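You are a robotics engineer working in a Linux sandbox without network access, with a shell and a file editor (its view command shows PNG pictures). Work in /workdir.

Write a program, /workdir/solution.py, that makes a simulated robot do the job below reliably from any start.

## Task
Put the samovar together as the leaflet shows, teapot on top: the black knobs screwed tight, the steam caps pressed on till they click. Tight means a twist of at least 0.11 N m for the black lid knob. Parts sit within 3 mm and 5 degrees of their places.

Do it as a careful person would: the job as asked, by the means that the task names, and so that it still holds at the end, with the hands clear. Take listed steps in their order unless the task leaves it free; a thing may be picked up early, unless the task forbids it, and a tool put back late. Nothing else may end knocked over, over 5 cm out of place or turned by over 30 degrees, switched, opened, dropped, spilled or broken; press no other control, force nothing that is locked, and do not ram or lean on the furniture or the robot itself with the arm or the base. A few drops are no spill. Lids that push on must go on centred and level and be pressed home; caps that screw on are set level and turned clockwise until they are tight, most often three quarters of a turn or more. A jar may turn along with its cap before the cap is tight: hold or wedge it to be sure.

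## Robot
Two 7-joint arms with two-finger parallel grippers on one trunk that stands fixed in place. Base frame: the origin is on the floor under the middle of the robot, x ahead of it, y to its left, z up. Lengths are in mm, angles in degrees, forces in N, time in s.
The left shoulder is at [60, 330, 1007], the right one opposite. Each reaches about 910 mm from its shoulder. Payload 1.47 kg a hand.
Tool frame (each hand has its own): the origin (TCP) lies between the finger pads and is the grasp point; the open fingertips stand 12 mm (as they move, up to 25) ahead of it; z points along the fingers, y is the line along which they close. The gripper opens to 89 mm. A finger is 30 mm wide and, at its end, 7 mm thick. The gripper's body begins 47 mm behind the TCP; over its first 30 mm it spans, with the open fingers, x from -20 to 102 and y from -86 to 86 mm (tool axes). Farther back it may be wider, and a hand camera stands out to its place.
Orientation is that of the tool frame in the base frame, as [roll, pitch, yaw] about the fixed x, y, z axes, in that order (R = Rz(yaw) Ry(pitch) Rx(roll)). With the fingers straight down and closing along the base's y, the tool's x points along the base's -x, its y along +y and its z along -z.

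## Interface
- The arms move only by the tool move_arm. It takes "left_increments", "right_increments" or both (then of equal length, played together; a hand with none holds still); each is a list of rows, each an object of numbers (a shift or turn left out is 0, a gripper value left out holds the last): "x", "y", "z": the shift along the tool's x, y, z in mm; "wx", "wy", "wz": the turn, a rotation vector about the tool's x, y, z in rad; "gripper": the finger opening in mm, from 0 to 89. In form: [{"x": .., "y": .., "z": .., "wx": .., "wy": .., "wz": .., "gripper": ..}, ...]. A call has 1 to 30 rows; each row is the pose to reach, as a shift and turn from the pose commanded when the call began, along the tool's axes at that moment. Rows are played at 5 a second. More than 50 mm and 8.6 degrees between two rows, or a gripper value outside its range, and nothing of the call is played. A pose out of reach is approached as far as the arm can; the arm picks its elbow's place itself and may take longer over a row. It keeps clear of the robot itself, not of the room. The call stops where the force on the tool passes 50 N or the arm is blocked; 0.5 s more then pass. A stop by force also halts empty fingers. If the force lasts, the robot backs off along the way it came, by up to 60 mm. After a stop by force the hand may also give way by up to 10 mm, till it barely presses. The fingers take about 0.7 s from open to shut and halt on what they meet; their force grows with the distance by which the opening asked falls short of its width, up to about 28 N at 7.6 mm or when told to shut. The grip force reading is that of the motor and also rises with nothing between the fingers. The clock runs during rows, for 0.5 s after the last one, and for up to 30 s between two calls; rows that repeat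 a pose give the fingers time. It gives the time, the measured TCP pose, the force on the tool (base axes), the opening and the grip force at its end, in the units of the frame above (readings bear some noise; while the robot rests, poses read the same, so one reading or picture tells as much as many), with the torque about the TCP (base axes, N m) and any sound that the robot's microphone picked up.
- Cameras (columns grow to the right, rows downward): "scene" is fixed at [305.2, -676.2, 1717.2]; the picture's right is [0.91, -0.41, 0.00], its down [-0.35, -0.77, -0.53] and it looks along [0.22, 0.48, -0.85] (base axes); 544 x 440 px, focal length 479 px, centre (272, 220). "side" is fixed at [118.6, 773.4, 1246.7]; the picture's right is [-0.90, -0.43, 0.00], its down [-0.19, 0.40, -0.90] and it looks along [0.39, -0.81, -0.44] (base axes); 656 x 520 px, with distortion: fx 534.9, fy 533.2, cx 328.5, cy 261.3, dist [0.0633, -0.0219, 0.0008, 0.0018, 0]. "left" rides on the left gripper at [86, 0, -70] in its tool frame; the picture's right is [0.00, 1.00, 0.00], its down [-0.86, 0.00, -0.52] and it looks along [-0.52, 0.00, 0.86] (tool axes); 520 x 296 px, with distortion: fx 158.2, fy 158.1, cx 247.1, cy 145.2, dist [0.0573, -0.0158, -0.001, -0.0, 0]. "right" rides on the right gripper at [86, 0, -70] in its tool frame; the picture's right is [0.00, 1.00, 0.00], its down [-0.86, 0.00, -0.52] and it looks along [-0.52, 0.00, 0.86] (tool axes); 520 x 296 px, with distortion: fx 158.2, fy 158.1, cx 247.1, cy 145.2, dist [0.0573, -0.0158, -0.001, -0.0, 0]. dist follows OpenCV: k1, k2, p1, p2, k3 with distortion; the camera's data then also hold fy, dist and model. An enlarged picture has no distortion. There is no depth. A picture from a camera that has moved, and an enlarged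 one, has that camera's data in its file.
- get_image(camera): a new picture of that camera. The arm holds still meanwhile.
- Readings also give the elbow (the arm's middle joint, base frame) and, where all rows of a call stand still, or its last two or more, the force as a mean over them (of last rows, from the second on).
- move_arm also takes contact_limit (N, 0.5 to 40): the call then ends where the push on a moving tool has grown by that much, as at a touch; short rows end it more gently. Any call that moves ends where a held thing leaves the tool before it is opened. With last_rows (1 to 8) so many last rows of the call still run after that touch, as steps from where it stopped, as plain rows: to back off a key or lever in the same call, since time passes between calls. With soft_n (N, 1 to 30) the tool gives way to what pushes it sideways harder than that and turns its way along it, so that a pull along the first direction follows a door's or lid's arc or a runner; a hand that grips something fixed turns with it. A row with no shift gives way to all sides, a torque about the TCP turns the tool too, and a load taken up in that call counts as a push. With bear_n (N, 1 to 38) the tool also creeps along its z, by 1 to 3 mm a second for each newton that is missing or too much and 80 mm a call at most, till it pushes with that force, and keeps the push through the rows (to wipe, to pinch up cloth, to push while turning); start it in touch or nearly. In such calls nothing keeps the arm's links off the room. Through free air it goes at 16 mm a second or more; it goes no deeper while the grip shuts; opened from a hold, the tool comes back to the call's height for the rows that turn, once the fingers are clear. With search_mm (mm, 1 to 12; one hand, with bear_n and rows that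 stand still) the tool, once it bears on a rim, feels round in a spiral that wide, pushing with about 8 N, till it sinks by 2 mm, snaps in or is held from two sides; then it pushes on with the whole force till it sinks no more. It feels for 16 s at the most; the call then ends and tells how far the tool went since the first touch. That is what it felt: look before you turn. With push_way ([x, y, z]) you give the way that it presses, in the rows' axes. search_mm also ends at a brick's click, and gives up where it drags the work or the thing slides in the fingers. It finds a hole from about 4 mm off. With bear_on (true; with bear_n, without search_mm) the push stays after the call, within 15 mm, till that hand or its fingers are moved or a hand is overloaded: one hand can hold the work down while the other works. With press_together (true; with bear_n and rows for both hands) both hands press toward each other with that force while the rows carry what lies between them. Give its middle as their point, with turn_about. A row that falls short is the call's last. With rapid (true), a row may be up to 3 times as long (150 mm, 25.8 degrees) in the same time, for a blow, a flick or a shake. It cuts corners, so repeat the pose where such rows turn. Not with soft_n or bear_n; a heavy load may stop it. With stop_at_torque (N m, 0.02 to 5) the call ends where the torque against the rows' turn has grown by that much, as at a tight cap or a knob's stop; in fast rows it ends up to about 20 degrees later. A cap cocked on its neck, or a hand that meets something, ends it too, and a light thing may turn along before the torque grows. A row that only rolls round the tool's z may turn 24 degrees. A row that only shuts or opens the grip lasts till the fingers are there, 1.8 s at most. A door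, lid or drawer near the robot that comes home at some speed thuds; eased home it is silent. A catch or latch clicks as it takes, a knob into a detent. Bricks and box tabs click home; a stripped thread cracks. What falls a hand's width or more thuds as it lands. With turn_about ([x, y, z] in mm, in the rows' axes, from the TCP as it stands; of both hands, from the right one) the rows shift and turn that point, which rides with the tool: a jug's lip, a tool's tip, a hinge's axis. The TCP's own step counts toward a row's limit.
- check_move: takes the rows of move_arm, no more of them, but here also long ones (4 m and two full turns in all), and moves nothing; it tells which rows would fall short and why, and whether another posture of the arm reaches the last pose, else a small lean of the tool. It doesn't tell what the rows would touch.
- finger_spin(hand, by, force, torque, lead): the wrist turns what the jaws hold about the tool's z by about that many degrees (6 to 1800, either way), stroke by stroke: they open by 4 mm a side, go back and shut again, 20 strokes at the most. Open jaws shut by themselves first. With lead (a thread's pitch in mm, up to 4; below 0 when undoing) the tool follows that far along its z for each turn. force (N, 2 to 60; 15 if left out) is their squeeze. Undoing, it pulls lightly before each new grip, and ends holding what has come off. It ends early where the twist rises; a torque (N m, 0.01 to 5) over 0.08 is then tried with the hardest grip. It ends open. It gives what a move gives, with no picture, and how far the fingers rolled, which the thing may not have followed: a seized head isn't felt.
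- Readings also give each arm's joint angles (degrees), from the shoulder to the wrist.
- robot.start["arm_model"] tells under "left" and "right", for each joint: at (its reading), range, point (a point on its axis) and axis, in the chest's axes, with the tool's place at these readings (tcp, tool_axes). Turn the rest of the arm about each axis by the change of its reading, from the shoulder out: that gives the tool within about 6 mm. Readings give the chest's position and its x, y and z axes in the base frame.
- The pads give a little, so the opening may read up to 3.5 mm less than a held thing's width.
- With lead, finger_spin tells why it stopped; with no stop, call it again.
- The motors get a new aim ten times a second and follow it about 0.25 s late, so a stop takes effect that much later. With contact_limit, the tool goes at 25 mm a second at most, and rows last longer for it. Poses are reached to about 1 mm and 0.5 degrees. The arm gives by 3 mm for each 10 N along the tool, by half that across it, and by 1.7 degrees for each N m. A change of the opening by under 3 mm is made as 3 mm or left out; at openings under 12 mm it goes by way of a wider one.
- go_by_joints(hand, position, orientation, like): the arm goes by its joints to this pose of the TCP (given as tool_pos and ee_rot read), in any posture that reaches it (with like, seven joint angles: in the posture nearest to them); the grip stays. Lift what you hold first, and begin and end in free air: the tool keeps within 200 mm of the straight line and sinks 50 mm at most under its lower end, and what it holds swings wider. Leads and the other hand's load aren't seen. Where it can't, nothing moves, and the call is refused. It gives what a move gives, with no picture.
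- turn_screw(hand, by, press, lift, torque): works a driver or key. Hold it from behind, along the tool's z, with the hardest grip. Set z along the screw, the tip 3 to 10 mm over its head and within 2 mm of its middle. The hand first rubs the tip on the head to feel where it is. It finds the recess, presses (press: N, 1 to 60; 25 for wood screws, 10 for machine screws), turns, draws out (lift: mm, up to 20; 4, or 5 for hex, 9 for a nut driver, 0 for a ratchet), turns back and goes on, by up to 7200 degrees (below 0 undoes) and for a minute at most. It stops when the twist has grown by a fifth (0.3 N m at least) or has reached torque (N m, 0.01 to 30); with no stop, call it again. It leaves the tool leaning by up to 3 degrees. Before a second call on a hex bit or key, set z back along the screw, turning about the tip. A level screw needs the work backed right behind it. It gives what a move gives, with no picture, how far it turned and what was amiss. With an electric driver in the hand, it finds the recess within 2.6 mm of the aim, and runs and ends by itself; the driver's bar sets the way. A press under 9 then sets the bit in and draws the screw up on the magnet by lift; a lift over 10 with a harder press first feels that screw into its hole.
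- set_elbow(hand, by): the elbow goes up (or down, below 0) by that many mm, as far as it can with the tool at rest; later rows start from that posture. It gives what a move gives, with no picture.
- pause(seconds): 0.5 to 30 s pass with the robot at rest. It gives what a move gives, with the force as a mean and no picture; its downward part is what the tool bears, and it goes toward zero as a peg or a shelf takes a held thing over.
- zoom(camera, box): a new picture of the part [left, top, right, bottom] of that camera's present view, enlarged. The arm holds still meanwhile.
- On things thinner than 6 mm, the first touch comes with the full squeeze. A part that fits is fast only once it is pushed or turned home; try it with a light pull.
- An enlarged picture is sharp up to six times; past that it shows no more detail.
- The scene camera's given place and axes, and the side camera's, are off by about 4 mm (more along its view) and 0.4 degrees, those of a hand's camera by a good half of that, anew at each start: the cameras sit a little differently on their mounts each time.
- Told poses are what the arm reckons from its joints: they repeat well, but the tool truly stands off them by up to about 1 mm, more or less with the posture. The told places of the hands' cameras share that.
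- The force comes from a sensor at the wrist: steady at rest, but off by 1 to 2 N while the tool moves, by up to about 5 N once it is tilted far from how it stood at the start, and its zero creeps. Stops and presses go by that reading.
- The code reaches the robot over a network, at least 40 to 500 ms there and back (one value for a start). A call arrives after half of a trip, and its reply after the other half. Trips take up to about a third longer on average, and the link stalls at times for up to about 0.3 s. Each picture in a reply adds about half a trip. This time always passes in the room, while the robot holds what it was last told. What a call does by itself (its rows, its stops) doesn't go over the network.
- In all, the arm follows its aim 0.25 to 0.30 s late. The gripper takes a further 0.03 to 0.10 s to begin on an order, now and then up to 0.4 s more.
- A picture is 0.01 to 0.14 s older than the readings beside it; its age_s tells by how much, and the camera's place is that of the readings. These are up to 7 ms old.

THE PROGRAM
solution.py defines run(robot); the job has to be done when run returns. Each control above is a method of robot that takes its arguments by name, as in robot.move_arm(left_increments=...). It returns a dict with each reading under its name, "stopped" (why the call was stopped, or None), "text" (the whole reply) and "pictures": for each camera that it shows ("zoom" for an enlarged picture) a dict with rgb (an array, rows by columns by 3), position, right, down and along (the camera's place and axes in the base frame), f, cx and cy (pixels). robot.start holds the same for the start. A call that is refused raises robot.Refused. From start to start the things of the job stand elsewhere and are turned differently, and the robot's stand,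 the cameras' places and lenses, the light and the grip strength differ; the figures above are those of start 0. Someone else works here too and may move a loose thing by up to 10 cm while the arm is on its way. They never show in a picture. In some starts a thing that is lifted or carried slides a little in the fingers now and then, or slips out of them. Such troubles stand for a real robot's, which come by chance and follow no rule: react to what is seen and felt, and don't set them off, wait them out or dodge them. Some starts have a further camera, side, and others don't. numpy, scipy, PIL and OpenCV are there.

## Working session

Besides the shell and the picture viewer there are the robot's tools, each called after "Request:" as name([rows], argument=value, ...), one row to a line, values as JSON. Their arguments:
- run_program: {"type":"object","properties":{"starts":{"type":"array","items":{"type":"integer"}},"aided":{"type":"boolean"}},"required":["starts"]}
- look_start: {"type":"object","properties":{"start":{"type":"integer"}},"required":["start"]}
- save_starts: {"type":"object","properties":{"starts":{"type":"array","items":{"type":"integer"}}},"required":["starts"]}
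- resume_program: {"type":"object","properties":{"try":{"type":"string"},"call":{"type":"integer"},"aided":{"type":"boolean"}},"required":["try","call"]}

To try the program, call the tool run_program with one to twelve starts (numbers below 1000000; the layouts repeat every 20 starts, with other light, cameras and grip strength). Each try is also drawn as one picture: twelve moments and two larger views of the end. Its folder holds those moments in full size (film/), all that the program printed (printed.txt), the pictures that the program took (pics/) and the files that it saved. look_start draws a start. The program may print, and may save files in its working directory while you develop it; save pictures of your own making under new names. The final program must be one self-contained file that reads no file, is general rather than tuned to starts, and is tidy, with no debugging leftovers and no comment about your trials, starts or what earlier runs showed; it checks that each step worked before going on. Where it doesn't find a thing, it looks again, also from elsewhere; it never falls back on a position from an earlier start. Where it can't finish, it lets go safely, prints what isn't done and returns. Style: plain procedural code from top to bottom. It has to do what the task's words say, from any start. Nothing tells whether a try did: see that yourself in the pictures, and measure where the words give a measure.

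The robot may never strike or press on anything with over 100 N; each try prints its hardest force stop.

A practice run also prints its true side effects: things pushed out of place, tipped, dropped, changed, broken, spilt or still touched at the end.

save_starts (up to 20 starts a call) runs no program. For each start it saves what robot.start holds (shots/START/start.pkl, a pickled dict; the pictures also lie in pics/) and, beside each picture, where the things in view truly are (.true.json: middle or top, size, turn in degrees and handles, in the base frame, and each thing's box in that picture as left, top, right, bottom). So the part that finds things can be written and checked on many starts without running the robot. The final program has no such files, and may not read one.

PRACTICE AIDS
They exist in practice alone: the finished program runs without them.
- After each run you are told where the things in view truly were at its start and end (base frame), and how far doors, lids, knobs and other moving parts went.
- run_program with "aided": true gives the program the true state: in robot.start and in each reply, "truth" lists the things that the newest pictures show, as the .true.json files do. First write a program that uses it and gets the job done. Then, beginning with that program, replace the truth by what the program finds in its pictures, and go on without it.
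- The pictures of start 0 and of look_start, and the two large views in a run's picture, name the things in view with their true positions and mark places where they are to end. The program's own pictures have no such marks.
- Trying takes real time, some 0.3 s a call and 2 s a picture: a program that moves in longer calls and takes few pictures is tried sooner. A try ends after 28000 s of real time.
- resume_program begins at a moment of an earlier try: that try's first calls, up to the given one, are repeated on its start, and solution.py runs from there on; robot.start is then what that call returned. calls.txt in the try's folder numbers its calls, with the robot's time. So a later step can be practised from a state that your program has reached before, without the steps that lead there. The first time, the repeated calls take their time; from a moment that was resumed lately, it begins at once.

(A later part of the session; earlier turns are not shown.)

```bash
cd /workdir && sed -n 575,680p runs/022_start57/log.txt | cut -c1-210
```

```text
  DROP crown [375.1 203.8 923.0 | az -109.3 lean 16.2]
    #728 t1415 move_arm left n1 {} p[370.0, 190.4, 971.7] F[-1.35, -0.07, -0.41] T[0.01, -0.21, -0.06] o88.8 g0.0  {'heard': 'thud', 'stops so far': '1, the hardest at 53 N'}
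    #729 t1416 move_arm left n1 {} p[369.9, 190.4, 971.6] F[-1.35, -0.07, -0.15] T[0.02, -0.19, -0.05] o0.0 g22.6  {'stops so far': '1, the hardest at 53 N'}
Trouble with the teapot crown: test drop
  recover #729
    #730 t1418 pause left n0 {'seconds': 1} p[369.9, 190.4, 971.6] F[-1.35, -0.07, -0.12] T[0.0, -0.18, -0.05] o0.0 g22.2  {'stops so far': '1, the hardest at 53 N'}
    #731 t1423 move_arm left n20 {} p[346.0, 572.5, 1082.1] F[-0.4, -0.3, -0.3] T[0.05, -0.07, -0.01] o0.0 g22.8  {'stops so far': '1, the hardest at 53 N'}
    #732 t1424 move_arm left n4 {} p[304.0, 621.3, 1099.5] F[-0.8, -0.7, -0.1] T[0.11, -0.11, 0.0] o0.0 g23.0  {'stops so far': '1, the hardest at 53 N'}
    #733 t1428 move_arm left n18 {} p[256.4, 224.1, 1079.5] F[-1.1, -0.8, 0.5] T[0.12, -0.14, 0.05] o88.8 g0.0  {'stops so far': '1, the hardest at 53 N'}
    #735 t1432 move_arm left n11 {} p[553.0, 207.9, 1079.8] F[-1.5, -0.7, 0.4] T[0.1, -0.21, 0.04] o88.8 g0.1  {'stops so far': '1, the hardest at 53 N'}
    #737 t1435 move_arm left n11 {} p[478.4, 471.7, 1079.7] F[-1.6, -0.4, 0.4] T[0.05, -0.21, 0.0] o88.8 g0.1  {'stops so far': '1, the hardest at 53 N'}
    #739 t1437 move_arm left n9 {} p[259.8, 456.9, 1079.6] F[-1.3, -0.3, 0.0] T[0.04, -0.19, -0.02] o88.8 g0.1  {'stops so far': '1, the hardest at 53 N'}
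    #741 t1440 move_arm left n7 {} p[304.0, 621.2, 1100.6] F[-0.4, -0.7, -0.2] T[0.11, -0.06, 0.0] o88.8 g0.1  {'stops so far': '1, the hardest at 53 N'}
    #742 t1444 move_arm right n20 {} p[266.4, -150.2, 1080.0] F[-0.1, 0.5, -1.8] T[-0.04, -0.07, -0.01] o88.8 g0.1  {'stops so far': '1, the hardest at 53 N'}
    #743 t1445 move_arm right n1 {} p[266.6, -150.2, 1080.2] F[-0.2, 0.2, -1.3] T[-0.01, -0.07, 0.0] o88.8 g0.1  {'stops so far': '1, the hardest at 53 N'}
    #745 t1448 move_arm right n11 {} p[554.9, -131.8, 1079.2] F[0.1, 0.1, -0.7] T[-0.03, -0.02, -0.01] o88.8 g0.0  {'stops so far': '1, the hardest at 53 N'}
    #747 t1451 move_arm right n11 {} p[475.5, -396.9, 1080.9] F[0.6, 0.8, -1.1] T[-0.13, 0.06, -0.03] o88.8 g0.0  {'stops so far': '1, the hardest at 53 N'}
    #749 t1454 move_arm right n9 {} p[252.8, -388.1, 1080.7] F[0.1, 1.1, -0.7] T[-0.17, 0.0, -0.05] o88.8 g0.2  {'stops so far': '1, the hardest at 53 N'}
  look_for crown 8 True [364.0 299.0 764.4 | az 94.2 lean 71.2] L71 1s
    #751 t1460 move_arm right n10 {} p[304.3, -621.7, 1100.0] F[0.2, 0.4, -0.2] T[-0.08, 0.03, 0.01] o88.8 g0.1  {'stops so far': '1, the hardest at 53 N'}
    #752 t1464 move_arm left n15 {} p[371.5, 316.6, 929.3] F[-0.2, -0.6, -0.8] T[0.11, 0.0, -0.02] o88.8 g0.1  {'stops so far': '1, the hardest at 53 N'}
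    #754 t1468 move_arm left n15 {} p[371.7, 336.9, 929.2] F[0.3, -1.2, -0.3] T[0.17, 0.05, -0.04] o88.8 g0.1  {'stops so far': '1, the hardest at 53 N'}
  look_for crown 2 True [363.8 298.5 764.6 | az 94.3 lean 71.7] L72 1s
  stock103 #755 missing []
STEP crown relay  left [367.5 305.4 783.4 | az 99.0 lean 14.2] [497.4 302.5 765.2 | az -120.0 lean 61.0] [  3. -19. -10. 141.   7.  70.  35.] real 1567
    #756 t1476 move_arm left n9 {} p[385.2, 307.5, 852.5] F[0.4, -0.9, -0.4] T[0.13, 0.08, -0.03] o67.5 g0.0  {'stops so far': '1, the hardest at 53 N'}
  fit104 #757 locate crown share 0.84 d[ 0.03 -0.25 -0.2  -0.   -0.   -0.05] -> [363.8 298.3 764.4 | az 134.8 lean 71.7]
    #758 t1478 move_arm left n3 {} p[380.8, 306.4, 834.4] F[0.5, -0.9, -0.6] T[0.14, 0.09, -0.03] o67.5 g0.0  {'stops so far': '1, the hardest at 53 N'}
    #759 t1480 move_arm left n3 {'contact_limit': 3} p[367.4, 305.1, 783.1] F[0.2, -1.0, -0.5] T[0.15, 0.06, -0.04] o67.5 g0.1  {'stops so far': '1, the hardest at 53 N'}
    #760 t1482 move_arm left n1 {} p[367.6, 305.0, 783.1] F[0.28, -1.13, -0.62] T[0.18, 0.07, -0.04] o52.0 g28.0  {'stops so far': '1, the hardest at 53 N'}
    #761 t1483 move_arm left n2 {} p[367.7, 305.2, 813.1] F[0.1, -0.8, -1.4] T[0.1, 0.03, -0.03] o52.0 g27.8  {'stops so far': '1, the hardest at 53 N'}
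  fit105 #762 check_hold crown share 0.87 d[-0.21 -0.33 -0.31  0.45  0.08 -0.27] -> [363.7 298.1 794.1 | az 134.1 lean 71.4]
    #763 t1488 move_arm left n20 {} p[438.0, 303.3, 849.8] F[2.1, -2.3, -1.4] T[0.27, 0.28, -0.27] o52.0 g28.0  {'stops so far': '1, the hardest at 53 N'}
    #764 t1493 move_arm left n18 {} p[497.4, 301.9, 787.1] F[3.8, -3.4, -1.2] T[0.26, 0.28, -0.64] o52.0 g27.5  {'stops so far': '1, the hardest at 53 N'}
  fit106 #765 check_hold crown share 0.88 d[ 0.06  0.15  0.06  0.16 -0.03  0.02] -> [490.6 290.0 771.8 | az -120.0 lean 10.7]
    #766 t1494 move_arm left n2 {} p[496.5, 301.8, 775.2] F[3.8, -3.4, -1.2] T[0.27, 0.28, -0.63] o52.0 g27.3  {'stops so far': '1, the hardest at 53 N'}
    #767 t1496 move_arm left n4 {'contact_limit': 2} p[498.0, 302.9, 764.0] F[3.4, -3.5, 0.3] T[0.27, 0.29, -0.66] o52.0 g27.7 stopped in row 4 (left hand): touch {'stops so far': '1, the hardest at 53 N'}
    #768 t1497 move_arm left n1 {} p[497.0, 302.9, 763.7] F[3.81, -3.48, -0.52] T[0.24, 0.31, -0.66] o59.2 g0.4  {'stops so far': '1, the hardest at 53 N'}
    #769 t1498 move_arm left n3 {} p[531.0, 361.5, 801.3] F[3.8, -3.5, -1.2] T[0.27, 0.28, -0.64] o59.2 g0.3  {'stops so far': '1, the hardest at 53 N'}
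    #770 t1502 move_arm left n15 {} p[500.6, 279.6, 924.7] F[-0.4, -0.3, -0.7] T[0.07, -0.03, -0.02] o88.8 g0.0  {'stops so far': '1, the hardest at 53 N'}
    #772 t1506 move_arm left n15 {} p[502.5, 299.9, 924.4] F[0.4, -0.9, -0.5] T[0.13, 0.06, -0.04] o88.8 g0.1  {'stops so far': '1, the hardest at 53 N'}
  look_for crown 2 True [518.0 331.5 764.5 | az -108.3 lean 71.6] L72 2s
STEP crown relay  left [515.9 325.4 783.9 | az -108.3 lean 0.0] [490.0 350.8 765.2 | az -90.0 lean 61.0] [  6.   7.  -7. 115.  11.  71.  34.] real 1605
    #774 t1514 move_arm left n20 {} p[514.4, 322.9, 862.1] F[-0.8, -0.6, -0.2] T[0.09, -0.11, 0.01] o68.0 g0.0  {'stops so far': '1, the hardest at 53 N'}
    #775 t1516 move_arm left n3 {} p[515.8, 325.4, 855.4] F[-0.7, -0.5, 0.1] T[0.08, -0.1, 0.01] o68.0 g0.0  {'stops so far': '1, the hardest at 53 N'}
  fit108 #776 locate crown share 0.85 d[-0.33  0.18 -0.13  0.   -0.   -0.02] -> [517.6 331.7 764.4 | az -108.3 lean 71.6]
    #777 t1517 move_arm left n3 {} p[515.7, 325.1, 836.2] F[-0.6, -0.4, 0.0] T[0.07, -0.08, 0.01] o68.0 g0.1  {'stops so far': '1, the hardest at 53 N'}
    #778 t1520 move_arm left n3 {'contact_limit': 3} p[515.9, 325.3, 783.6] F[-0.5, -0.6, -0.1] T[0.09, -0.06, 0.01] o68.0 g0.0  {'stops so far': '1, the hardest at 53 N'}
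    #779 t1522 move_arm left n1 {} p[515.0, 325.9, 783.7] F[-0.6, -0.61, 0.11] T[0.09, -0.1, 0.0] o50.5 g27.5  {'stops so far': '1, the hardest at 53 N'}
    #780 t1523 move_arm left n2 {} p[515.0, 325.1, 813.4] F[-0.8, -0.4, -1.1] T[0.09, -0.12, 0.0] o50.5 g27.8  {'stops so far': '1, the hardest at 53 N'}
  fit109 #781 check_hold crown share 0.87 d[ 0.02 -0.4  -0.81 -0.35  0.12  0.1 ] -> [517.0 330.7 793.3 | az -108.6 lean 71.4]
    #782 t1527 move_arm left n15 {} p[489.4, 352.2, 787.1] F[2.7, -3.4, -0.3] T[0.37, 0.21, -0.34] o50.5 g27.8  {'stops so far': '1, the hardest at 53 N'}
  fit110 #783 check_hold crown share 0.89 d[ 0.07  0.11  0.1   0.09 -0.06 -0.03] -> [489.7 337.7 772.1 | az -90.1 lean 10.9]
    #784 t1529 move_arm left n2 {} p[489.7, 351.2, 775.2] F[2.7, -3.3, -0.1] T[0.38, 0.2, -0.33] o50.5 g27.9  {'stops so far': '1, the hardest at 53 N'}
    #785 t1530 move_arm left n4 {'contact_limit': 2} p[490.1, 351.7, 764.0] F[2.4, -3.3, 1.3] T[0.37, 0.25, -0.34] o50.5 g27.7 stopped in row 4 (left hand): touch {'stops so far': '1, the hardest at 53 N'}
    #786 t1531 move_arm left n1 {} p[490.2, 351.8, 763.9] F[2.61, -3.3, 0.57] T[0.34, 0.19, -0.32] o58.8 g0.4  {'stops so far': '1, the hardest at 53 N'}
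    #787 t1533 move_arm left n3 {} p[489.2, 419.5, 800.9] F[2.5, -3.3, 0.6] T[0.31, 0.18, -0.3] o58.8 g0.0  {'stops so far': '1, the hardest at 53 N'}
    #788 t1536 move_arm left n13 {} p[501.3, 326.5, 925.5] F[-0.2, -0.2, -0.6] T[0.05, 0.0, -0.01] o88.8 g0.0  {'stops so far': '1, the hardest at 53 N'}
    #790 t1540 move_arm left n15 {} p[500.0, 347.7, 924.7] F[0.4, -0.9, 0.0] T[0.13, 0.07, -0.03] o88.8 g0.1  {'stops so far': '1, the hardest at 53 N'}
  look_for crown 2 True [470.1 392.7 764.6 | az -110.3 lean 71.7] L72 1s
STEP crown relay  left [467.9 386.7 784.0 | az -110.3 lean 0.0] [494.8 378.2 765.2 | az 120.0 lean 61.0] [  6.   6. -14. 116.  11.  71.  34.] real 1641
    #792 t1549 move_arm left n20 {} p[472.4, 381.5, 864.5] F[-0.3, -0.6, 0.1] T[0.09, -0.04, 0.01] o68.0 g0.0  {'stops so far': '1, the hardest at 53 N'}
    #793 t1550 move_arm left n4 {} p[468.3, 386.4, 855.7] F[-0.3, -0.3, 0.0] T[0.05, -0.04, 0.01] o67.5 g0.1  {'stops so far': '1, the hardest at 53 N'}
  fit112 #794 locate crown share 0.86 d[-0.14 -0.04 -0.31  0.   -0.   -0.04] -> [470.0 392.6 764.3 | az -110.4 lean 71.7]
    #795 t1552 move_arm left n3 {} p[467.8, 386.6, 835.6] F[-0.6, -0.5, 0.1] T[0.08, -0.09, 0.01] o67.5 g0.0  {'stops so far': '1, the hardest at 53 N'}
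    #796 t1555 move_arm left n3 {'contact_limit': 3} p[467.6, 386.6, 783.4] F[-0.5, -0.4, -0.1] T[0.05, -0.06, 0.01] o68.0 g0.0  {'stops so far': '1, the hardest at 53 N'}
    #797 t1556 move_arm left n1 {} p[467.7, 386.5, 783.6] F[-0.43, -0.34, -0.01] T[0.06, -0.07, 0.01] o52.0 g28.1  {'stops so far': '1, the hardest at 53 N'}
    #798 t1557 move_arm left n2 {} p[467.5, 386.7, 813.8] F[-0.8, -0.3, -1.3] T[0.07, -0.12, 0.0] o52.0 g28.0  {'stops so far': '1, the hardest at 53 N'}
  fit113 #799 check_hold crown share 0.88 d[ 0.08 -0.24  0.1   0.44 -0.15  0.2 ] -> [469.8 392.6 794.6 | az -110.2 lean 72.2]
    #800 t1563 move_arm left n20 {} p[481.1, 382.3, 850.0] F[-0.1, -0.6, -2.1] T[0.13, 0.06, -0.02] o52.0 g28.1  {'stops so far': '1, the hardest at 53 N'}
    #801 t1568 move_arm left n20 {} p[495.3, 378.3, 786.9] F[1.8, -0.9, -2.8] T[0.26, 0.24, 0.16] o52.0 g28.3  {'stops so far': '1, the hardest at 53 N'}
  fit114 #802 check_hold crown share 0.90 d[ 0.09 -0.09  0.01 -0.07 -0.08  0.02] -> [488.4 390.2 772.2 | az 119.6 lean 10.7]
    #803 t1569 move_arm left n2 {} p[494.8, 378.1, 774.9] F[1.6, -0.9, -2.6] T[0.24, 0.22, 0.15] o52.0 g27.5  {'stops so far': '1, the hardest at 53 N'}
    #804 t1570 move_arm left n4 {'contact_limit': 2} p[494.7, 378.4, 763.9] F[1.8, -0.6, -1.5] T[0.26, 0.24, 0.16] o52.0 g27.1 stopped in row 4 (left hand): touch {'stops so far': '1, the hardest at 53 N'}
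    #805 t1572 move_arm left n1 {} p[494.7, 378.3, 763.8] F[1.64, -0.88, -1.9] T[0.25, 0.25, 0.17] o59.2 g0.1  {'stops so far': '1, the hardest at 53 N'}
    #806 t1573 move_arm left n3 {} p[528.6, 319.1, 801.2] F[1.8, -1.2, -1.8] T[0.3, 0.26, 0.15] o59.2 g0.1  {'stops so far': '1, the hardest at 53 N'}
    #807 t1578 move_arm left n20 {} p[504.8, 372.1, 903.8] F[0.2, -0.3, -1.1] T[0.09, 0.09, 0.01] o88.8 g0.0  {'stops so far': '1, the hardest at 53 N'}
    #808 t1579 move_arm left n5 {} p[498.6, 381.9, 924.5] F[-0.1, -0.5, -0.6] T[0.09, 0.02, -0.01] o88.8 g0.1  {'stops so far': '1, the hardest at 53 N'}
    #810 t1583 move_arm left n15 {} p[496.6, 401.0, 924.4] F[0.3, -0.7, -0.2] T[0.1, 0.06, -0.02] o88.8 g0.1  {'stops so far': '1, the hardest at 53 N'}
  look_for crown 2 True [518.3 336.4 764.8 | az 118.7 lean 71.9] L72 2s
STEP crown relay  left [515.3 342.0 784.1 | az 118.7 lean 0.0] [490.0 355.4 765.2 | az -90.0 lean 61.0] [  1.   7. -15. 115.  12.  71.  33.] real 1679
    #812 t1590 move_arm left n11 {} p[514.9, 342.3, 856.0] F[-0.6, -0.6, -0.1] T[0.08, -0.08, 0.0] o68.0 g0.1  {'stops so far': '1, the hardest at 53 N'}
  fit116 #813 locate crown share 0.84 d[-0.16  0.17  0.02 -0.   -0.   -0.09] -> [518.2 336.5 764.8 | az 118.6 lean 71.9]
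    #814 t1592 move_arm left n3 {} p[514.7, 342.0, 836.4] F[-0.9, -0.5, 0.0] T[0.07, -0.13, 0.01] o68.0 g0.1  {'stops so far': '1, the hardest at 53 N'}
    #815 t1595 move_arm left n3 {'contact_limit': 3} p[515.3, 342.2, 784.7] F[-0.5, -0.5, -0.3] T[0.07, -0.08, 0.01] o68.0 g0.0  {'stops so far': '1, the hardest at 53 N'}
    #816 t1596 move_arm left n1 {} p[515.0, 342.5, 784.4] F[-0.63, -0.46, -0.07] T[0.03, -0.1, 0.01] o52.0 g27.4  {'stops so far': '1, the hardest at 53 N'}
    #817 t1597 move_arm left n2 {} p[514.9, 342.2, 814.2] F[-0.7, -0.5, -1.3] T[0.04, -0.1, 0.0] o52.0 g27.8  {'stops so far': '1, the hardest at 53 N'}
  fit117 #818 check_hold crown share 0.85 d[-0.19  0.15  0.5  -0.44 -0.26  0.45] -> [517.9 336.4 795.1 | az 119.0 lean 72.3]
    #819 t1603 move_arm left n20 {} p[501.0, 349.9, 849.9] F[0.9, -1.8, -0.7] T[0.26, 0.15, -0.08] o52.0 g28.1  {'stops so far': '1, the hardest at 53 N'}
    #820 t1605 move_arm left n17 {} p[494.6, 352.5, 849.6] F[2.1, -2.3, 0.7] T[0.3, 0.21, -0.23] o0.0 g15.7 stopped in row 8 (left hand): the held thing left the tool {'stops so far': '1, the hardest at 53 N'}
Trouble with the teapot crown: stopped in row 8 (left hand): the held thing left the tool
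  recover #820
    #821 t1606 pause left n0 {'seconds': 1} p[494.6, 352.5, 849.6] F[2.2, -2.46, 0.79] T[0.32, 0.23, -0.25] o0.0 g15.5  {'stops so far': '1, the hardest at 53 N'}
    #822 t1611 move_arm left n17 {} p[303.8, 620.7, 1100.1] F[-0.7, -0.4, 0.0] T[0.05, -0.1, 0.01] o0.0 g15.9  {'stops so far': '1, the hardest at 53 N'}
    #823 t1615 move_arm left n18 {} p[257.7, 223.1, 1078.6] F[-0.6, -0.3, 0.5] T[0.05, -0.06, 0.03] o88.8 g0.1  {'stops so far': '1, the hardest at 53 N'}
    #825 t1618 move_arm left n11 {} p[552.6, 207.7, 1080.7] F[-1.1, -0.2, 0.4] T[0.03, -0.14, 0.03] o88.8 g0.1  {'stops so far': '1, the hardest at 53 N'}
    #827 t1621 move_arm left n11 {} p[478.7, 471.5, 1080.1] F[-1.2, -0.5, 0.3] T[0.06, -0.17, 0.01] o88.8 g0.1  {'stops so far': '1, the hardest at 53 N'}
    #829 t1624 move_arm left n9 {} p[260.3, 457.4, 1080.2] F[-1.6, 0.0, 0.1] T[-0.01, -0.23, -0.03] o88.8 g0.1  {'stops so far': '1, the hardest at 53 N'}
    #831 t1626 move_arm left n7 {} p[304.4, 621.6, 1099.3] F[-0.7, -0.6, -0.1] T[0.09, -0.11, 0.01] o88.8 g0.1  {'stops so far': '1, the hardest at 53 N'}
    #832 t1631 move_arm right n20 {} p[265.0, -150.1, 1078.9] F[0.0, 0.2, -1.1] T[0.0, -0.02, 0.0] o88.8 g0.1  {'stops so far': '1, the hardest at 53 N'}
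    #833 t1632 move_arm right n1 {} p[264.9, -150.3, 1080.2] F[-0.1, 0.4, -1.2] T[-0.01, -0.05, -0.01] o88.8 g0.0  {'stops so far': '1, the hardest at 53 N'}
    #835 t1635 move_arm right n11 {} p[554.8, -131.2, 1079.8] F[0.1, 0.4, -1.1] T[-0.05, -0.03, -0.01] o88.8 g0.1  {'stops so far': '1, the hardest at 53 N'}
    #837 t1638 move_arm right n11 {} p[475.2, -397.3, 1078.7] F[0.0, 0.8, -0.8] T[-0.12, -0.02, -0.04] o88.8 g0.0  {'stops so far': '1, the hardest at 53 N'}
    #839 t1640 move_arm right n9 {} p[252.9, -388.2, 1079.4] F[0.2, 1.0, -0.7] T[-0.15, 0.0, -0.04] o88.8 g0.0  {'stops so far': '1, the hardest at 53 N'}
  look_for crown 8 True [558.4 215.1 789.8 | az 180.0 lean 0.0] L180 3s
    #841 t1648 move_arm right n10 {} p[304.6, -621.3, 1100.2] F[0.7, 0.6, -0.6] T[-0.09, 0.11, -0.01] o88.8 g0.1  {'stops so far': '1, the hardest at 53 N'}
```

```bash
cd /workdir && sed -n 258,320p runs/022_start63/log.txt | cut -c1-230
```

```text
    #747 t1629 move_arm right n2 {'contact_limit': 3} p[299.9, -98.1, 781.9] F[0.6, 0.2, -0.2] T[-0.06, 0.1, -0.05] o32.0 g0.1  
  fit115 #750 check_hold teapot lid share 0.89 d[-0.15 -0.05 -0.29  0.04  0.02  0.02] -> [298.3 -100.5 770.5 | az 71.2 lean 0.2]
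  DROP teapot lid [339.2 -125.7 918.1 | az -9.3 lean 21.8]
    #753 t1638 move_arm right n1 {} p[326.5, -123.6, 958.5] F[0.56, 0.0, -0.47] T[-0.02, 0.07, -0.05] o88.9 g0.0  {'heard': 'thud'}
Trouble with the teapot lid: test drop
  recover #754
    #755 t1642 pause right n0 {'seconds': 1} p[326.5, -123.6, 958.5] F[0.58, 0.0, -0.42] T[-0.01, 0.06, -0.04] o0.0 g22.2  
  look_for teapot lid 8 True [274.7 -104.9 770.0 | az -176.0 lean 0.0] L180 5s
  look_for teapot lid 2 True [274.4 -104.7 770.0 | az -172.0 lean 0.0] L180 1s
  stock117 #778 missing []
STEP teapot lid relay  left [269.4 -105.4 771.0 | az -172.0 lean 29.0] [279.4 -55.5 771.7 | az 0.0 lean 61.0] [-33. -20. -14. 114.  -5.  85.   4.] real 1756
  fit118 #783 locate teapot lid share 0.90 d[ 0.09 -0.33 -0.2  -0.   -0.    0.02] -> [274.5 -105.0 769.8 | az 8.1 lean 0.0]
    #785 t1718 move_arm left n3 {'contact_limit': 3} p[269.0, -105.4, 771.2] F[1.6, 2.5, -0.7] T[-0.34, 0.14, -0.17] o68.6 g0.1  
  fit119 #788 check_hold teapot lid share 0.80 d[ 0.49  0.26  0.16 -0.69 -0.28  0.82] -> [274.4 -104.9 799.6 | az 8.9 lean 0.7]
  fit120 #791 check_hold teapot lid share 0.71 d[-0.03 -0.01  0.13 -0.1  -0.05  0.08] -> [280.1 -55.9 788.9 | az -8.3 lean 89.8]
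    #793 t1732 move_arm left n4 {'contact_limit': 2} p[278.9, -55.1, 772.0] F[2.4, 3.7, -0.8] T[-0.3, 0.04, -0.52] o52.6 g28.0 stopped in row 4 (left hand): touch 
    #798 t1745 go_by_joints left n0 {'hand': 'left', 'position': [305.2, 621.2, 1099.6], 'orientation': [-179.8, -0.09999999999999377, 49.99999999999998], 'like': [-50, -25, 0, 115, 0, 88, 0]} p[305.1, 621.4, 1099.8] F[0.4, 1.3, 0
  look_for teapot lid 2 True [305.4 -67.7 765.0 | az -154.9 lean 44.3] L136 2s
STEP teapot lid relay  left [305.9 -65.4 773.9 | az 38.6 lean 17.4] [270.6 -35.8 774.1 | az 0.0 lean 61.0] [-45. -19.  -4. 114.  -2.  84.   2.] real 1831
  fit122 #808 locate teapot lid share 0.81 d[ 0.28 -0.29 -0.04 -0.    0.   -0.01] -> [305.7 -68.0 765.0 | az -134.3 lean 44.3]
    #810 t1785 move_arm left n3 {'contact_limit': 3} p[306.4, -66.1, 774.2] F[1.3, 2.0, -0.6] T[-0.31, 0.15, -0.08] o69.0 g0.0  
  fit123 #813 check_hold teapot lid share 0.74 d[-0.04 -0.02  0.07 -0.03  0.07 -0.52] -> [306.1 -68.0 795.1 | az -134.9 lean 44.3]
  fit124 #815 check_hold teapot lid share 0.72 d[ 0.06 -0.02  0.01 -0.03 -0.08  0.03] -> [276.4 -35.9 788.5 | az -20.5 lean 89.3]
    #817 t1796 move_arm left n4 {'contact_limit': 2} p[270.0, -36.4, 774.4] F[2.2, 3.8, -0.3] T[-0.31, 0.03, -0.53] o51.9 g27.9 stopped in row 4 (left hand): touch 
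  look_for teapot lid 2 True [295.0 -26.0 765.2 | az 165.5 lean 43.7] L136 2s
STEP teapot lid relay  right [296.8 -24.5 774.1 | az -1.0 lean 17.3] [315.4 23.3 774.1 | az -60.0 lean 61.0] [-26. -30.  77. 128.  19.  70. -59.] real 1920
  fit126 #831 locate teapot lid share 0.61 d[ 0.88  0.41 -0.03 -0.   -0.   -4.55] -> [295.8 -25.6 765.2 | az -178.7 lean 43.7]
    #833 t1848 move_arm right n3 {'contact_limit': 3} p[297.8, -24.7, 774.4] F[0.8, 0.2, -0.1] T[-0.05, 0.1, -0.07] o68.6 g0.0  
  fit127 #836 check_hold teapot lid share 0.76 d[ 0.07  0.01 -0.86 -0.07 -0.61 -0.69] -> [295.6 -25.8 793.6 | az -179.5 lean 44.2]
  fit128 #838 check_hold teapot lid share 0.74 d[-0.01 -0.01  0.09 -0.02 -0.04 -0.02] -> [318.1 18.4 788.9 | az -169.9 lean 89.9]
    #840 t1860 move_arm right n4 {'contact_limit': 2} p[314.9, 24.3, 774.2] F[0.5, 0.1, -0.2] T[-0.09, 0.01, -0.12] o52.3 g27.9 stopped in row 4 (right hand): touch 
    #842 t1863 move_arm right n3 {} p[295.8, 56.3, 794.8] F[0.8, -0.2, -0.4] T[-0.06, 0.03, -0.11] o60.1 g0.2  {'right hand out of reach, approached as far as the arm can': 'row 2 (row 2: the arm would meet the other arm; short by
Trouble with the teapot lid: the right hand fell short
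  recover #842
    #843 t1865 pause right n0 {'seconds': 1} p[295.9, 56.1, 794.8] F[0.75, -0.16, -0.45] T[-0.06, 0.03, -0.13] o60.1 g0.1  
    #844 t1866 move_arm right n1 {'contact_limit': 12} p[295.9, 56.1, 794.7] F[0.7, -0.2, -0.4] T[-0.05, 0.02, -0.11] o60.1 g0.1  {'right hand out of reach, approached as far as the arm can': 'row 1 (row 1: the arm would meet the 
    #845 t1867 move_arm right n20 {} p[295.9, 56.1, 794.7] F[0.7, -0.2, -0.4] T[-0.05, 0.03, -0.1] o60.1 g0.1  {'right hand out of reach, approached as far as the arm can': 'row 1 (row 1: the arm would meet the other arm; short by
Trouble with the teapot lid: the right hand fell short
  recover #845
    #846 t1869 pause right n0 {'seconds': 1} p[295.9, 56.1, 794.8] F[0.76, -0.16, -0.45] T[-0.07, 0.01, -0.11] o60.1 g0.1  
    #847 t1871 move_arm right n20 {} p[295.9, 56.1, 794.8] F[0.8, -0.2, -0.4] T[-0.06, 0.03, -0.13] o60.1 g0.1  {'right hand out of reach, approached as far as the arm can': 'row 1 (row 1: the arm would meet the other arm; short b
Trouble with the teapot lid: the right hand fell short
  recover #847
    #848 t1872 pause right n0 {'seconds': 1} p[295.9, 56.1, 794.7] F[0.77, -0.19, -0.42] T[-0.05, 0.02, -0.1] o60.1 g0.0  
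    #849 t1874 move_arm right n20 {} p[295.9, 56.1, 794.7] F[0.8, -0.1, -0.4] T[-0.06, 0.03, -0.12] o60.1 g0.1  {'right hand out of reach, approached as far as the arm can': 'row 1 (row 1: the arm would meet the other arm; short b
Trouble with the teapot lid: the right hand fell short
  recover #849
    #850 t1876 pause right n0 {'seconds': 1} p[295.9, 56.1, 794.7] F[0.76, -0.19, -0.43] T[-0.06, 0.03, -0.12] o60.1 g0.1  
    #851 t1877 move_arm right n20 {} p[295.9, 56.1, 794.7] F[0.7, -0.2, -0.4] T[-0.06, 0.02, -0.11] o60.1 g0.1  {'right hand out of reach, approached as far as the arm can': 'row 1 (row 1: the arm would meet the other arm; short b
Trouble with the teapot lid: the right hand fell short
  recover #851
    #852 t1879 pause right n0 {'seconds': 1} p[295.9, 56.1, 794.8] F[0.79, -0.18, -0.42] T[-0.05, 0.03, -0.12] o60.1 g0.0  
    #853 t1881 move_arm right n20 {} p[295.9, 56.1, 794.8] F[0.8, -0.2, -0.5] T[-0.07, 0.03, -0.13] o60.1 g0.0  {'right hand out of reach, approached as far as the arm can': 'row 1 (row 1: the arm would meet the other arm; short b
Trouble with the teapot lid: the right hand fell short
    #854 t1882 pause right n0 {'seconds': 1} p[295.9, 56.1, 794.7] F[0.82, -0.18, -0.42] T[-0.06, 0.02, -0.11] o60.1 g0.0  
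    #855 t1884 move_arm right n20 {} p[295.9, 56.1, 794.7] F[0.8, -0.2, -0.4] T[-0.05, 0.03, -0.11] o60.1 g0.1  {'right hand out of reach, approached as far as the arm can': 'row 1 (row 1: the arm would meet the other arm; short b
Trouble: the right hand fell short
    #856 t1886 move_arm right n20 {} p[295.9, 56.1, 794.7] F[0.9, -0.1, -0.4] T[-0.06, 0.03, -0.13] o60.1 g0.1  {'right hand out of reach, approached as far as the arm can': 'row 1 (row 1: the arm would meet the other arm; short b
Trouble: the right hand fell short
    #857 t1887 move_arm right n20 {} p[295.9, 56.1, 794.8] F[0.8, -0.1, -0.5] T[-0.07, 0.03, -0.12] o60.1 g0.1  {'right hand out of reach, approached as far as the arm can': 'row 1 (row 1: the arm would meet the other arm; short b
Trouble: the right hand fell short
Not done: teapot lid
real 2002
```

```bash
cd /workdir && sed -n 77,135p runs/022_start57/log.txt | sed "s/{'stops so far.*//" | grep -v "{} p.* $" | cut -c1-250
```

```text
  DROP tube [509.9 133.7 986.9 | az 5.9 lean 16.0]
    #197 t445 move_arm left n1 {} p[548.3, 138.4, 1120.0] F[0.78, -1.04, -0.97] T[0.16, 0.13, -0.04] o88.8 g0.0  {'heard': 'thud'}
Trouble with the fire tube: test drop
  recover #198
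    #199 t448 pause left n0 {'seconds': 1} p[548.4, 138.3, 1119.9] F[0.74, -1.07, -0.52] T[0.16, 0.14, -0.04] o0.0 g22.7  
  look_for tube 8 True [645.2 206.8 761.7 | az -155.4 lean 89.7] L90 3s
  look_for tube 2 True [645.3 206.6 761.9 | az 24.3 lean 89.9] L90 1s
  stock30 #225 missing []
STEP tube relay  left [545.0 161.3 773.4 | az 24.3 lean 0.0] [560.8 163.7 773.4 | az 90.0 lean 0.0] [-12.  30.  30.  88.  -4.  76.  46.] real 548
  fit31 #227 locate tube share 0.68 d[ 1.24  0.61 -0.03  0.    0.    0.06] -> [646.5 207.2 761.9 | az 24.4 lean 89.9]
    #229 t518 move_arm left n3 {'contact_limit': 3} p[546.2, 161.6, 773.2] F[-0.6, -0.8, 0.0] T[0.12, -0.08, 0.01] o60.0 g0.0  
  fit32 #232 check_hold tube share 0.86 d[ 0.22  0.77 -0.68 -0.14  0.32  0.21] -> [646.3 208.2 790.5 | az -165.4 lean 89.4]
  fit33 #234 check_hold tube share 0.86 d[ 0.02  0.18  0.01  0.01 -0.    0.01] -> [561.2 273.5 783.5 | az 53.5 lean 89.9]
    #236 t528 move_arm left n4 {'contact_limit': 2} p[560.8, 163.6, 773.1] F[-0.6, -0.8, -1.7] T[0.07, -0.08, 0.01] o43.2 g27.3 stopped in row 4 (left hand): touch 
  look_for tube 2 True [560.2 127.7 761.7 | az 90.1 lean 89.5] L90 1s
STEP tube relay  left [556.6 247.0 776.0 | az 80.0 lean 36.8] [545.5 180.6 859.3 | az -120.0 lean 55.5] [-32.  31.  51.  95. -13.  75.  52.] real 586
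  fit35 #248 locate tube share 0.74 d[-0.48  1.28 -0.01 -0.    0.    0.05] -> [559.8 129.0 761.7 | az 1.8 lean 89.5]
    #250 t563 move_arm left n3 {'contact_limit': 3} p[556.1, 248.5, 776.5] F[0.7, -2.4, 0.9] T[0.37, 0.12, 0.03] o59.5 g0.2  
  fit36 #253 check_hold tube share 0.39 d[-0.45 -0.88  4.56 -0.31  0.1   0.09] -> [558.4 128.2 796.3 | az 1.6 lean 89.7]
  fit37 #253 check_hold tube share 0.43 d[ 0.38 -0.79 -1.22  0.21 -0.04 -0.03] -> [563.2 129.5 775.8 | az 30.9 lean 81.4]
  fit38 #253 check_hold tube share 0.56 d[-0.72 -1.96  5.96  0.13  0.12  0.25] -> [554.2 128.0 812.6 | az -25.9 lean 83.0]
  fit39 #253 check_hold tube share 0.27 d[ 4.22  1.54 -8.88  0.48  0.21  0.62] -> [571.9 136.4 750.1 | az 54.0 lean 71.5]
  fit40 #253 check_hold tube share 0.47 d[-5.01 -1.52  7.35  0.17 -0.58 -0.93] -> [545.1 132.5 832.0 | az -50.0 lean 73.5]
  fit41 #257 check_hold tube share 0.51 d[-1.73 -2.77 -0.7  -0.61  0.28 -0.03] -> [537.0 165.7 761.1 | az -120.1 lean 0.8]
  fit42 #257 check_hold tube share 0.24 d[-1.06 -6.58  2.15  0.64 -0.49 -0.03] -> [530.0 148.7 765.0 | az -120.2 lean 7.3]
  fit43 #257 check_hold tube share 0.33 d[-0.03 -0.27 -0.78 -0.69  0.19 -0.09] -> [546.4 181.5 762.0 | az -120.1 lean 7.2]
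  fit44 #257 check_hold tube share 0.24 d[ 1.93  2.26 -1.12  0.32  0.31  0.15] -> [523.6 141.4 766.1 | az -120.0 lean 18.0]
  fit45 #257 check_hold tube share 0.26 d[ 2.19  3.12 -0.5  -0.02 -0.04 -0.02] -> [558.0 201.1 766.6 | az -120.0 lean 17.9]
    #259 t581 move_arm left n4 {'contact_limit': 2} p[544.8, 177.2, 863.4] F[4.3, -3.7, -0.5] T[0.3, 0.31, -0.75] o42.5 g25.0 stopped in row 4 (left hand): touch 
  look_for tube 2 True [525.9 143.1 739.9 | az 4.0 lean 0.0] L0 1s
STEP tube final  left [525.9 143.1 877.5 | az 4.0 lean 0.0] [444.6 39.8 947.5 | az 0.7 lean 0.0] [-117.  -34.  114.   91.   36.   91.   19.] real 630
    #268 t600 go_by_joints left n0 {'hand': 'left', 'position': [304.4, 620.7, 1099.3], 'orientation': [179.9, 0.09999999999999377, 49.800000000000004], 'like': [-50, -25, 0, 115, 0, 88, 0]} p[304.6, 621.0, 1099.1] F[-0.4, -0.6, 0.0] T[0.1, -0.07, 0.
  fit47 #271 locate tube share 0.76 d[-0.37 -0.09 -0.22  0.    0.    0.  ] -> [525.5 143.0 739.7 | az 4.0 lean 0.0]
    #273 t609 move_arm left n2 {'contact_limit': 3} p[525.3, 142.9, 877.1] F[-0.6, -0.8, 0.1] T[0.13, -0.08, 0.01] o60.0 g0.2  
Trouble with the fire tube: stopped in row 2 (left hand): the held thing left the tool
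  recover #275
    #276 t614 pause left n0 {'seconds': 1} p[526.2, 143.6, 909.8] F[-0.25, -0.92, 0.63] T[0.11, -0.11, 0.0] o8.8 g27.1  
    #277 t615 move_arm left n1 {'contact_limit': 12} p[525.9, 143.4, 909.8] F[-0.4, -0.5, 3.3] T[0.1, -0.11, 0.01] o8.8 g28.0  
Trouble with the fire tube: the left hand fell short
  recover #279
    #280 t618 pause left n0 {'seconds': 1} p[530.3, 143.3, 909.3] F[0.62, 2.39, 29.56] T[0.18, -0.22, 0.02] o8.5 g28.4  
Trouble with the fire tube: stopped in row 2 (left hand): the force on the tool passed its limit at 53 N (the readings are from after the stop)
  recover #282
    #283 t622 pause left n0 {'seconds': 1} p[530.0, 141.9, 908.4] F[-0.44, -0.79, -1.5] T[0.15, -0.07, 0.0] o8.0 g27.6  
Trouble with the fire tube: the left hand fell short
  recover #284
    #285 t625 pause left n0 {'seconds': 1} p[536.5, 142.7, 920.5] F[-0.75, -0.71, -1.61] T[0.13, -0.11, 0.0] o8.0 g28.4  
  fit48 #287 check_hold tube share 0.09 d[ 5.34  8.42 -5.46 -0.07  0.12  0.  ] -> [531.6 151.5 756.5 | az 4.2 lean 0.3]
  fit49 #287 check_hold tube share 0.15 d[-5.68 -9.33  6.66 -0.07 -0.73 -0.14] -> [538.8 135.2 770.0 | az 4.1 lean 8.9]
  fit50 #287 check_hold tube share 0.09 d[ 6.28  9.18 -6.31  0.05  0.28 -0.09] -> [514.2 150.9 756.9 | az 4.1 lean 8.1]
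  fit51 #287 check_hold tube share 0.14 d[-11.49   7.81   2.3   -0.07   1.47   0.12] -> [555.4 154.0 770.9 | az 4.4 lean 16.7]
  fit52 #287 check_hold tube share 0.13 d[-9.5  -5.43  6.45 -0.44  1.11  0.96] -> [476.0 134.5 774.7 | az 5.0 lean 18.9]
    #289 t629 move_arm left n4 {'contact_limit': 2} p[525.8, 143.0, 887.8] F[-0.4, -0.8, 0.4] T[0.11, -0.06, 0.01] o8.0 g28.3 stopped in row 2 (left hand): touch 
```

```bash
cd /workdir && grep -v "^    #" runs/022_start58/log.txt | grep -v "look_for.*False" | sed -n 1,110p | cut -c1-170
```

```text
drops {'teapot': 1, 'crown': 1, 'knob': 1, 'cap': 1, 'lid': 1}
  fit_mount 7 views share 0.81 [-0.38 -0.27  2.46  0.06 -0.02  0.09] [544.5 90.7 740.0 | az -0.0 lean 0.0]
  fit_mount 7 views share 0.79 [ 1.52  0.62  0.58  0.18  0.   -0.13] [544.9 90.2 740.0 | az 0.1 lean 0.0]
  stock3 #62 missing []
  == state 0 at call 62
STEP plug final  right [346.6 98.3 799.6 | az 129.4 lean 0.0] [437.0 90.1 875.2 | az -179.9 lean 0.0] [-32. -17.  46. 134.   2.  69. -44.] real 239
  fit4 #66 locate plug share 0.79 d[ 0.02 -0.02  0.    0.    0.    0.76] -> [346.6 98.3 740.0 | az 40.2 lean 0.0]
  fit5 #71 check_hold plug share 0.79 d[ 0.31  0.01 -0.92  0.3   0.07  0.3 ] -> [347.0 98.1 769.1 | az 40.5 lean 0.3]
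  fit6 #73 sight plug share 0.73 d[0.1  0.39 0.49 0.   0.   0.  ] -> [437.0 90.4 835.5 | az 0.0 lean 0.0]
  fit7 #74 check_hold plug share 0.69 d[ 0.38 -0.17  4.05 -0.36  0.36 -1.07] -> [437.9 90.5 859.8 | az 89.1 lean 0.4]
  fit8 #77 check_hold plug share 0.80 d[-0.88 -0.24  0.37 -0.19  0.99  1.03] -> [437.1 90.4 814.6 | az 91.1 lean 0.8]
  fit9 #80 seen_pose plug share 0.78 d[-0.83  0.24  1.17  0.07 -0.41  0.61] -> [436.2 90.7 816.8 | az 90.7 lean 0.4]
  == state 1 at call 80
STEP pan relay  right [521.4 -161.4 769.0 | az -97.7 lean 12.0] [345.2 66.4 769.0 | az 90.1 lean 12.0] [   0.   32.   60.   99.  -31.   66. -112.] real 270
  fit10 #85 locate pan share 0.89 d[-0.01 -0.28 -0.03  0.    0.   -0.02] -> [522.0 -157.5 740.0 | az 82.3 lean 0.0]
  fit11 #90 check_hold pan share 0.84 d[-0.05 -0.25 -0.21 -0.15 -0.06  0.03] -> [521.8 -157.6 768.9 | az 82.3 lean 0.1]
  fit12 #94 check_hold pan share 0.77 d[-0.   -0.09  0.19 -0.09 -0.09  0.02] -> [344.3 61.4 762.1 | az -90.0 lean 0.1]
STEP pan final  right [345.3 -2.2 767.9 | az 90.0 lean 62.0] [545.1 -8.6 781.1 | az 90.1 lean 62.0] [  6.  16.  44. 134.  -7.  26. -36.] real 299
  fit13 #103 locate pan share 0.83 d[ 0.05 -0.29 -0.05  0.    0.   -0.04] -> [345.3 62.4 740.0 | az -90.0 lean 0.0]
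  fit14 #108 check_hold pan share 0.91 d[-0.09 -0.12 -0.04 -0.52 -0.01  0.06] -> [345.2 61.3 769.9 | az -89.9 lean 0.5]
  fit15 #111 sight pan share 0.85 d[-0.1  -0.37  0.06  0.    0.   -0.1 ] -> [544.9 37.2 762.1 | az -0.1 lean 0.0]
  fit16 #112 check_hold pan share 0.79 d[-0.05  0.08 -0.14 -0.    0.09  0.  ] -> [544.7 -42.3 752.5 | az -90.0 lean 0.2]
  fit17 #116 sight pan share 0.68 d[ 0.19 -0.29  0.26  0.    0.    0.46] -> [545.1 36.9 762.3 | az 0.5 lean 0.0]
  fit18 #117 seen_pose pan share 0.67 d[ 0.7   0.17 -0.61  0.06  0.1  -0.65] -> [545.7 55.7 752.6 | az -90.2 lean 0.1]
  fit19 #120 seen_pose pan share 0.77 d[ 0.58 -0.24 -0.98 -0.57  0.26 -0.69] -> [545.6 55.3 752.2 | az -90.3 lean 0.6]
  == state 2 at call 120
STEP tube final  left [723.4 55.2 881.7 | az 4.0 lean 24.0] [540.4 89.9 951.7 | az 0.4 lean 24.0] [-44. -19.  -5. 114.  -2.  85.   2.] real 333
  fit20 #125 locate tube share 0.54 d[-0.07 -1.14 -0.16  0.    0.    0.  ] -> [727.6 54.3 739.8 | az 4.0 lean 0.0]
Trouble with the fire tube: stopped in row 2 (left hand): the held thing left the tool
  recover #129
  look_for tube 8 True [737.1 55.9 885.0 | az 176.0 lean 0.0] L180 2s
  look_for tube 2 True [736.9 54.7 885.0 | az 176.1 lean 0.0] L180 3s
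  stock22 #157 missing []
STEP tube relay  left [734.7 66.2 786.8 | az -78.9 lean 45.0] [332.3 97.8 786.8 | az 60.0 lean 45.0] [ 40.  36. -13.  81. -11.  52.  59.] real 402
  fit23 #160 locate tube share 0.79 d[ 0.15  0.39 -0.18 -0.    0.    0.01] -> [737.1 55.0 884.8 | az -78.9 lean 0.0]
  fit24 #165 check_hold tube share 0.55 d[ 0.52 -2.7  -0.33  1.24  0.24 -0.01] -> [737.9 52.8 915.0 | az -78.9 lean 1.4]
  fit25 #165 check_hold tube share 0.49 d[-1.26  6.   -0.44 -0.86 -0.19 -0.01] -> [733.2 76.5 913.8 | az -78.9 lean 8.8]
  fit26 #165 check_hold tube share 0.06 d[ 1.27 -6.59 -0.34  0.63  0.1  -0.02] -> [741.6 33.9 913.9 | az -79.0 lean 8.7]
  fit27 #165 check_hold tube share 0.13 d[ 3.02  6.07 -0.58 -1.65 -0.47 -0.08] -> [733.8 94.9 909.4 | az -79.0 lean 19.6]
  fit28 #165 check_hold tube share 0.11 d[ 4.15 -5.37 -0.07  0.3  -0.01 -0.06] -> [748.1 16.8 909.8 | az -79.0 lean 18.4]
Trouble with the fire tube: stopped in row 9 (left hand): the held thing left the tool
  recover #168
Trouble with the fire tube: stopped in row 18 (left hand): the held thing left the tool
  recover #171
  look_for tube 8 True [364.3 126.1 761.9 | az 30.2 lean 89.8] L90 4s
  look_for tube 2 True [489.4 200.0 762.4 | az 30.7 lean 89.8] L90 2s
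  stock30 #196 missing []
STEP tube relay  right [382.3 141.7 778.9 | az -139.5 lean 36.8] [339.4 8.9 861.8 | az 120.0 lean 56.2] [-34. -19. -13. 114.  -4.  85.   4.] real 498
  fit31 #202 locate tube share 0.69 d[-0.53 -0.8  -0.21 -0.    0.   -0.28] -> [488.9 199.2 762.2 | az -58.8 lean 89.8]
  fit32 #207 check_hold tube share 0.66 d[ 1.23  0.48  0.59  0.18 -0.15 -0.09] -> [490.5 199.4 792.6 | az -58.8 lean 89.8]
  fit33 #210 check_hold tube share 0.58 d[-0.05  0.38 -0.82 -0.08 -0.07  0.01] -> [330.4 24.0 760.9 | az 120.1 lean 0.3]
  fit34 #210 check_hold tube share 0.41 d[-1.77  4.85 -0.05  0.18 -0.31  0.19] -> [321.0 41.7 762.7 | az 120.4 lean 7.8]
  fit35 #210 check_hold tube share 0.50 d[-1.26  3.32 -1.55  2.21  1.07  0.12] -> [336.9 13.7 761.3 | az 120.2 lean 5.7]
  fit36 #210 check_hold tube share 0.32 d[-5.23  6.66  1.32 -0.44  0.3  -0.23] -> [308.1 59.6 768.3 | az 119.8 lean 17.6]
  fit37 #210 check_hold tube share 0.28 d[ 0.18 -0.39 -2.72  1.72  1.07 -0.02] -> [347.7 -6.2 764.5 | az 120.0 lean 16.1]
  look_for tube 2 True [330.7 23.7 740.0 | az 120.1 lean 0.0] L0 2s
STEP tube final  left [330.7 23.7 877.7 | az -164.9 lean 0.0] [544.7 89.9 947.7 | az 0.4 lean 0.0] [  5.  -0.  37. 116.  10.  76.  35.] real 547
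  fit39 #224 locate tube share 0.85 d[ 0.33  0.14 -0.05  0.    0.    0.  ] -> [331.1 23.9 740.0 | az -164.9 lean 0.0]
  fit40 #229 check_hold tube share 0.83 d[-0.31  0.31 -0.44  0.1   0.25 -0.  ] -> [330.6 24.7 769.5 | az -164.9 lean 0.3]
  fit41 #232 sight tube share 0.81 d[ 0.4  -0.12  0.1   0.    0.    0.  ] -> [545.1 89.8 880.1 | az 0.0 lean 0.0]
  fit42 #233 check_hold tube share 0.83 d[-0.42  0.07 -1.24  0.03  0.15  0.  ] -> [544.7 89.9 929.3 | az 0.4 lean 0.0]
  fit43 #238 seen_pose tube share 0.88 d[ 1.78  0.3  -0.86  0.05 -0.45 -0.  ] -> [546.9 90.1 809.1 | az 0.4 lean 0.5]
  == state 3 at call 238
STEP basket final  left [436.6 247.9 869.2 | az -4.0 lean 8.0] [543.9 90.1 984.2 | az 0.4 lean 8.0] [ 3. 14. 26. 95. -6. 73. 31.] real 585
  fit44 #240 locate basket share 0.93 d[-0.38  0.1  -0.14  0.    0.    0.  ] -> [439.2 247.8 739.9 | az -4.0 lean 0.0]
  fit45 #245 check_hold basket share 0.92 d[ 0.05  0.6  -0.07  0.32 -0.03 -0.27] -> [439.6 247.5 769.8 | az -4.4 lean 0.3]
  fit46 #247 sight basket share 0.80 d[-0.7  -0.32  0.33  0.    0.    0.  ] -> [546.2 89.8 955.3 | az 0.0 lean 0.0]
  fit47 #248 check_hold basket share 0.84 d[ 0.34 -0.05  0.21 -0.03 -0.13  0.03] -> [547.7 90.1 970.0 | az 0.6 lean 0.2]
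  fit48 #253 seen_pose basket share 0.87 d[-0.03  0.06 -0.23 -0.03  0.09 -0.  ] -> [546.2 89.8 854.8 | az 0.4 lean 0.1]
  == state 4 at call 253
STEP lid final  left [610.6 387.7 776.6 | az 15.9 lean 0.0] [546.2 89.8 944.6 | az -59.6 lean 0.0] [ -1.   6.  30. 102.  -7.  66.  33.] real 617
  fit49 #256 locate lid share 0.90 d[ 0.03  0.23 -0.36  0.    0.   -0.05] -> [610.6 388.0 739.6 | az -104.2 lean 0.0]
  fit50 #261 check_hold lid share 0.90 d[-0.17 -0.1   0.13  0.01 -0.05  0.18] -> [610.4 388.1 770.0 | az -104.0 lean 0.0]
  DROP lid [408.1 187.0 983.8 | az -178.4 lean 15.6]
Trouble with the samovar lid: test drop
  recover #265
  look_for lid 8 True [402.6 183.9 740.0 | az -5.0 lean 0.0] L0 2s
  look_for lid 2 True [402.7 184.1 740.0 | az -5.0 lean 0.0] L0 1s
  stock52 #289 missing []
STEP lid final  left [402.7 184.1 776.6 | az 40.0 lean 0.0] [546.2 89.8 944.6 | az -134.6 lean 0.0] [ -4.  -3.  20. 130.  11.  66.  32.] real 691
  fit53 #291 locate lid share 0.90 d[-0.19 -0.18 -0.28  0.    0.   -0.03] -> [402.5 183.9 739.7 | az -5.0 lean 0.0]
  fit54 #296 check_hold lid share 0.87 d[-0.12 -0.06 -0.24  0.15  0.   -0.37] -> [402.5 183.9 769.8 | az -5.4 lean 0.1]
Trouble with the samovar lid: stopped in row 5 (left hand): the held thing left the tool
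  recover #297
  look_for lid 8 True [400.7 184.7 740.0 | az -3.9 lean 0.0] L0 2s
  look_for lid 2 True [401.1 184.4 740.0 | az -3.8 lean 0.0] L0 1s
  stock56 #321 missing []
STEP lid final  left [401.1 184.4 776.6 | az 41.2 lean 0.0] [546.2 89.8 944.6 | az -134.6 lean 0.0] [ -2.  -3.  19. 130.  11.  66.  32.] real 755
  fit57 #323 locate lid share 0.91 d[-0.01 -0.16 -0.15  0.    0.   -0.07] -> [401.1 184.2 739.9 | az -3.9 lean 0.0]
  fit58 #328 check_hold lid share 0.88 d[ 0.14  0.1  -0.04  0.14  0.03 -0.11] -> [400.5 183.6 770.1 | az -4.0 lean 0.1]
  fit59 #331 sight lid share 0.67 d[0.12 0.11 0.02 0.   0.   0.  ] -> [546.3 89.9 967.0 | az 0.0 lean 0.0]
  fit60 #333 check_hold lid share 0.88 d[ 0.   -0.06  0.06 -0.02  0.09 -0.02] -> [545.9 89.8 982.1 | az -179.8 lean 0.1]
  fit61 #338 seen_pose lid share 0.83 d[ 0.56 -0.16 -0.08 -0.07 -0.03 -0.02] -> [546.9 89.7 907.9 | az -179.6 lean 0.1]
  == state 5 at call 338
STEP knob final  left [323.4 417.2 777.3 | az 22.0 lean 8.0] [547.3 32.1 955.8 | az -89.6 lean 8.0] [  30.   13.   -4.   96.    1.   71. -109.] real 789
  fit62 #341 locate knob share 0.87 d[-0.37 -0.24 -0.22  0.    0.    0.  ] -> [314.1 413.3 739.8 | az 22.0 lean 0.0]
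  fit63 #346 check_hold knob share 0.78 d[-0.03 -0.03  0.27 -0.19  0.32 -0.05] -> [314.6 413.1 770.5 | az 22.0 lean 0.4]
  DROP knob [505.8 223.8 996.7 | az -52.4 lean 15.1]
Trouble with the lid knob: test drop
  recover #350
  look_for knob 8 True [458.8 236.3 766.8 | az 172.0 lean 0.0] L180 4s
  look_for knob 2 True [458.7 236.3 766.8 | az -172.0 lean 0.0] L180 3s
  stock65 #374 missing []
STEP knob final  left [434.6 520.1 776.4 | az 22.0 lean 0.0] [547.3 34.7 954.9 | az -89.6 lean 0.0] [ 14.   4.  -7. 122.  11.  66.  33.] real 860
  fit66 #376 locate knob share 0.91 d[-0.14  0.23 -0.23  0.    0.    0.  ] -> [428.0 517.7 739.8 | az 22.0 lean 0.0]
  fit67 #381 check_hold knob share 0.80 d[-0.44 -0.2  -0.22 -0.04  0.05  0.  ] -> [428.0 517.8 770.0 | az 22.0 lean 0.3]
  fit68 #384 sight knob share 0.75 d[-0.39  0.23 -0.2   0.    0.    0.18] -> [546.5 90.0 922.8 | az 0.2 lean 0.0]
  fit69 #385 check_hold knob share 0.80 d[ 0.01 -0.24  0.32  0.16 -0.02 -0.  ] -> [546.5 41.2 945.1 | az -89.8 lean 0.2]
  tight after 58 calls [-0.09  0.16  0.16] [-3.7  0.5 -0.3]
  fit70 #447 sight knob share 0.61 d[ 0.12 -0.43 -0.38  0.    0.   -0.5 ] -> [546.6 89.5 922.6 | az -0.5 lean 0.0]
```

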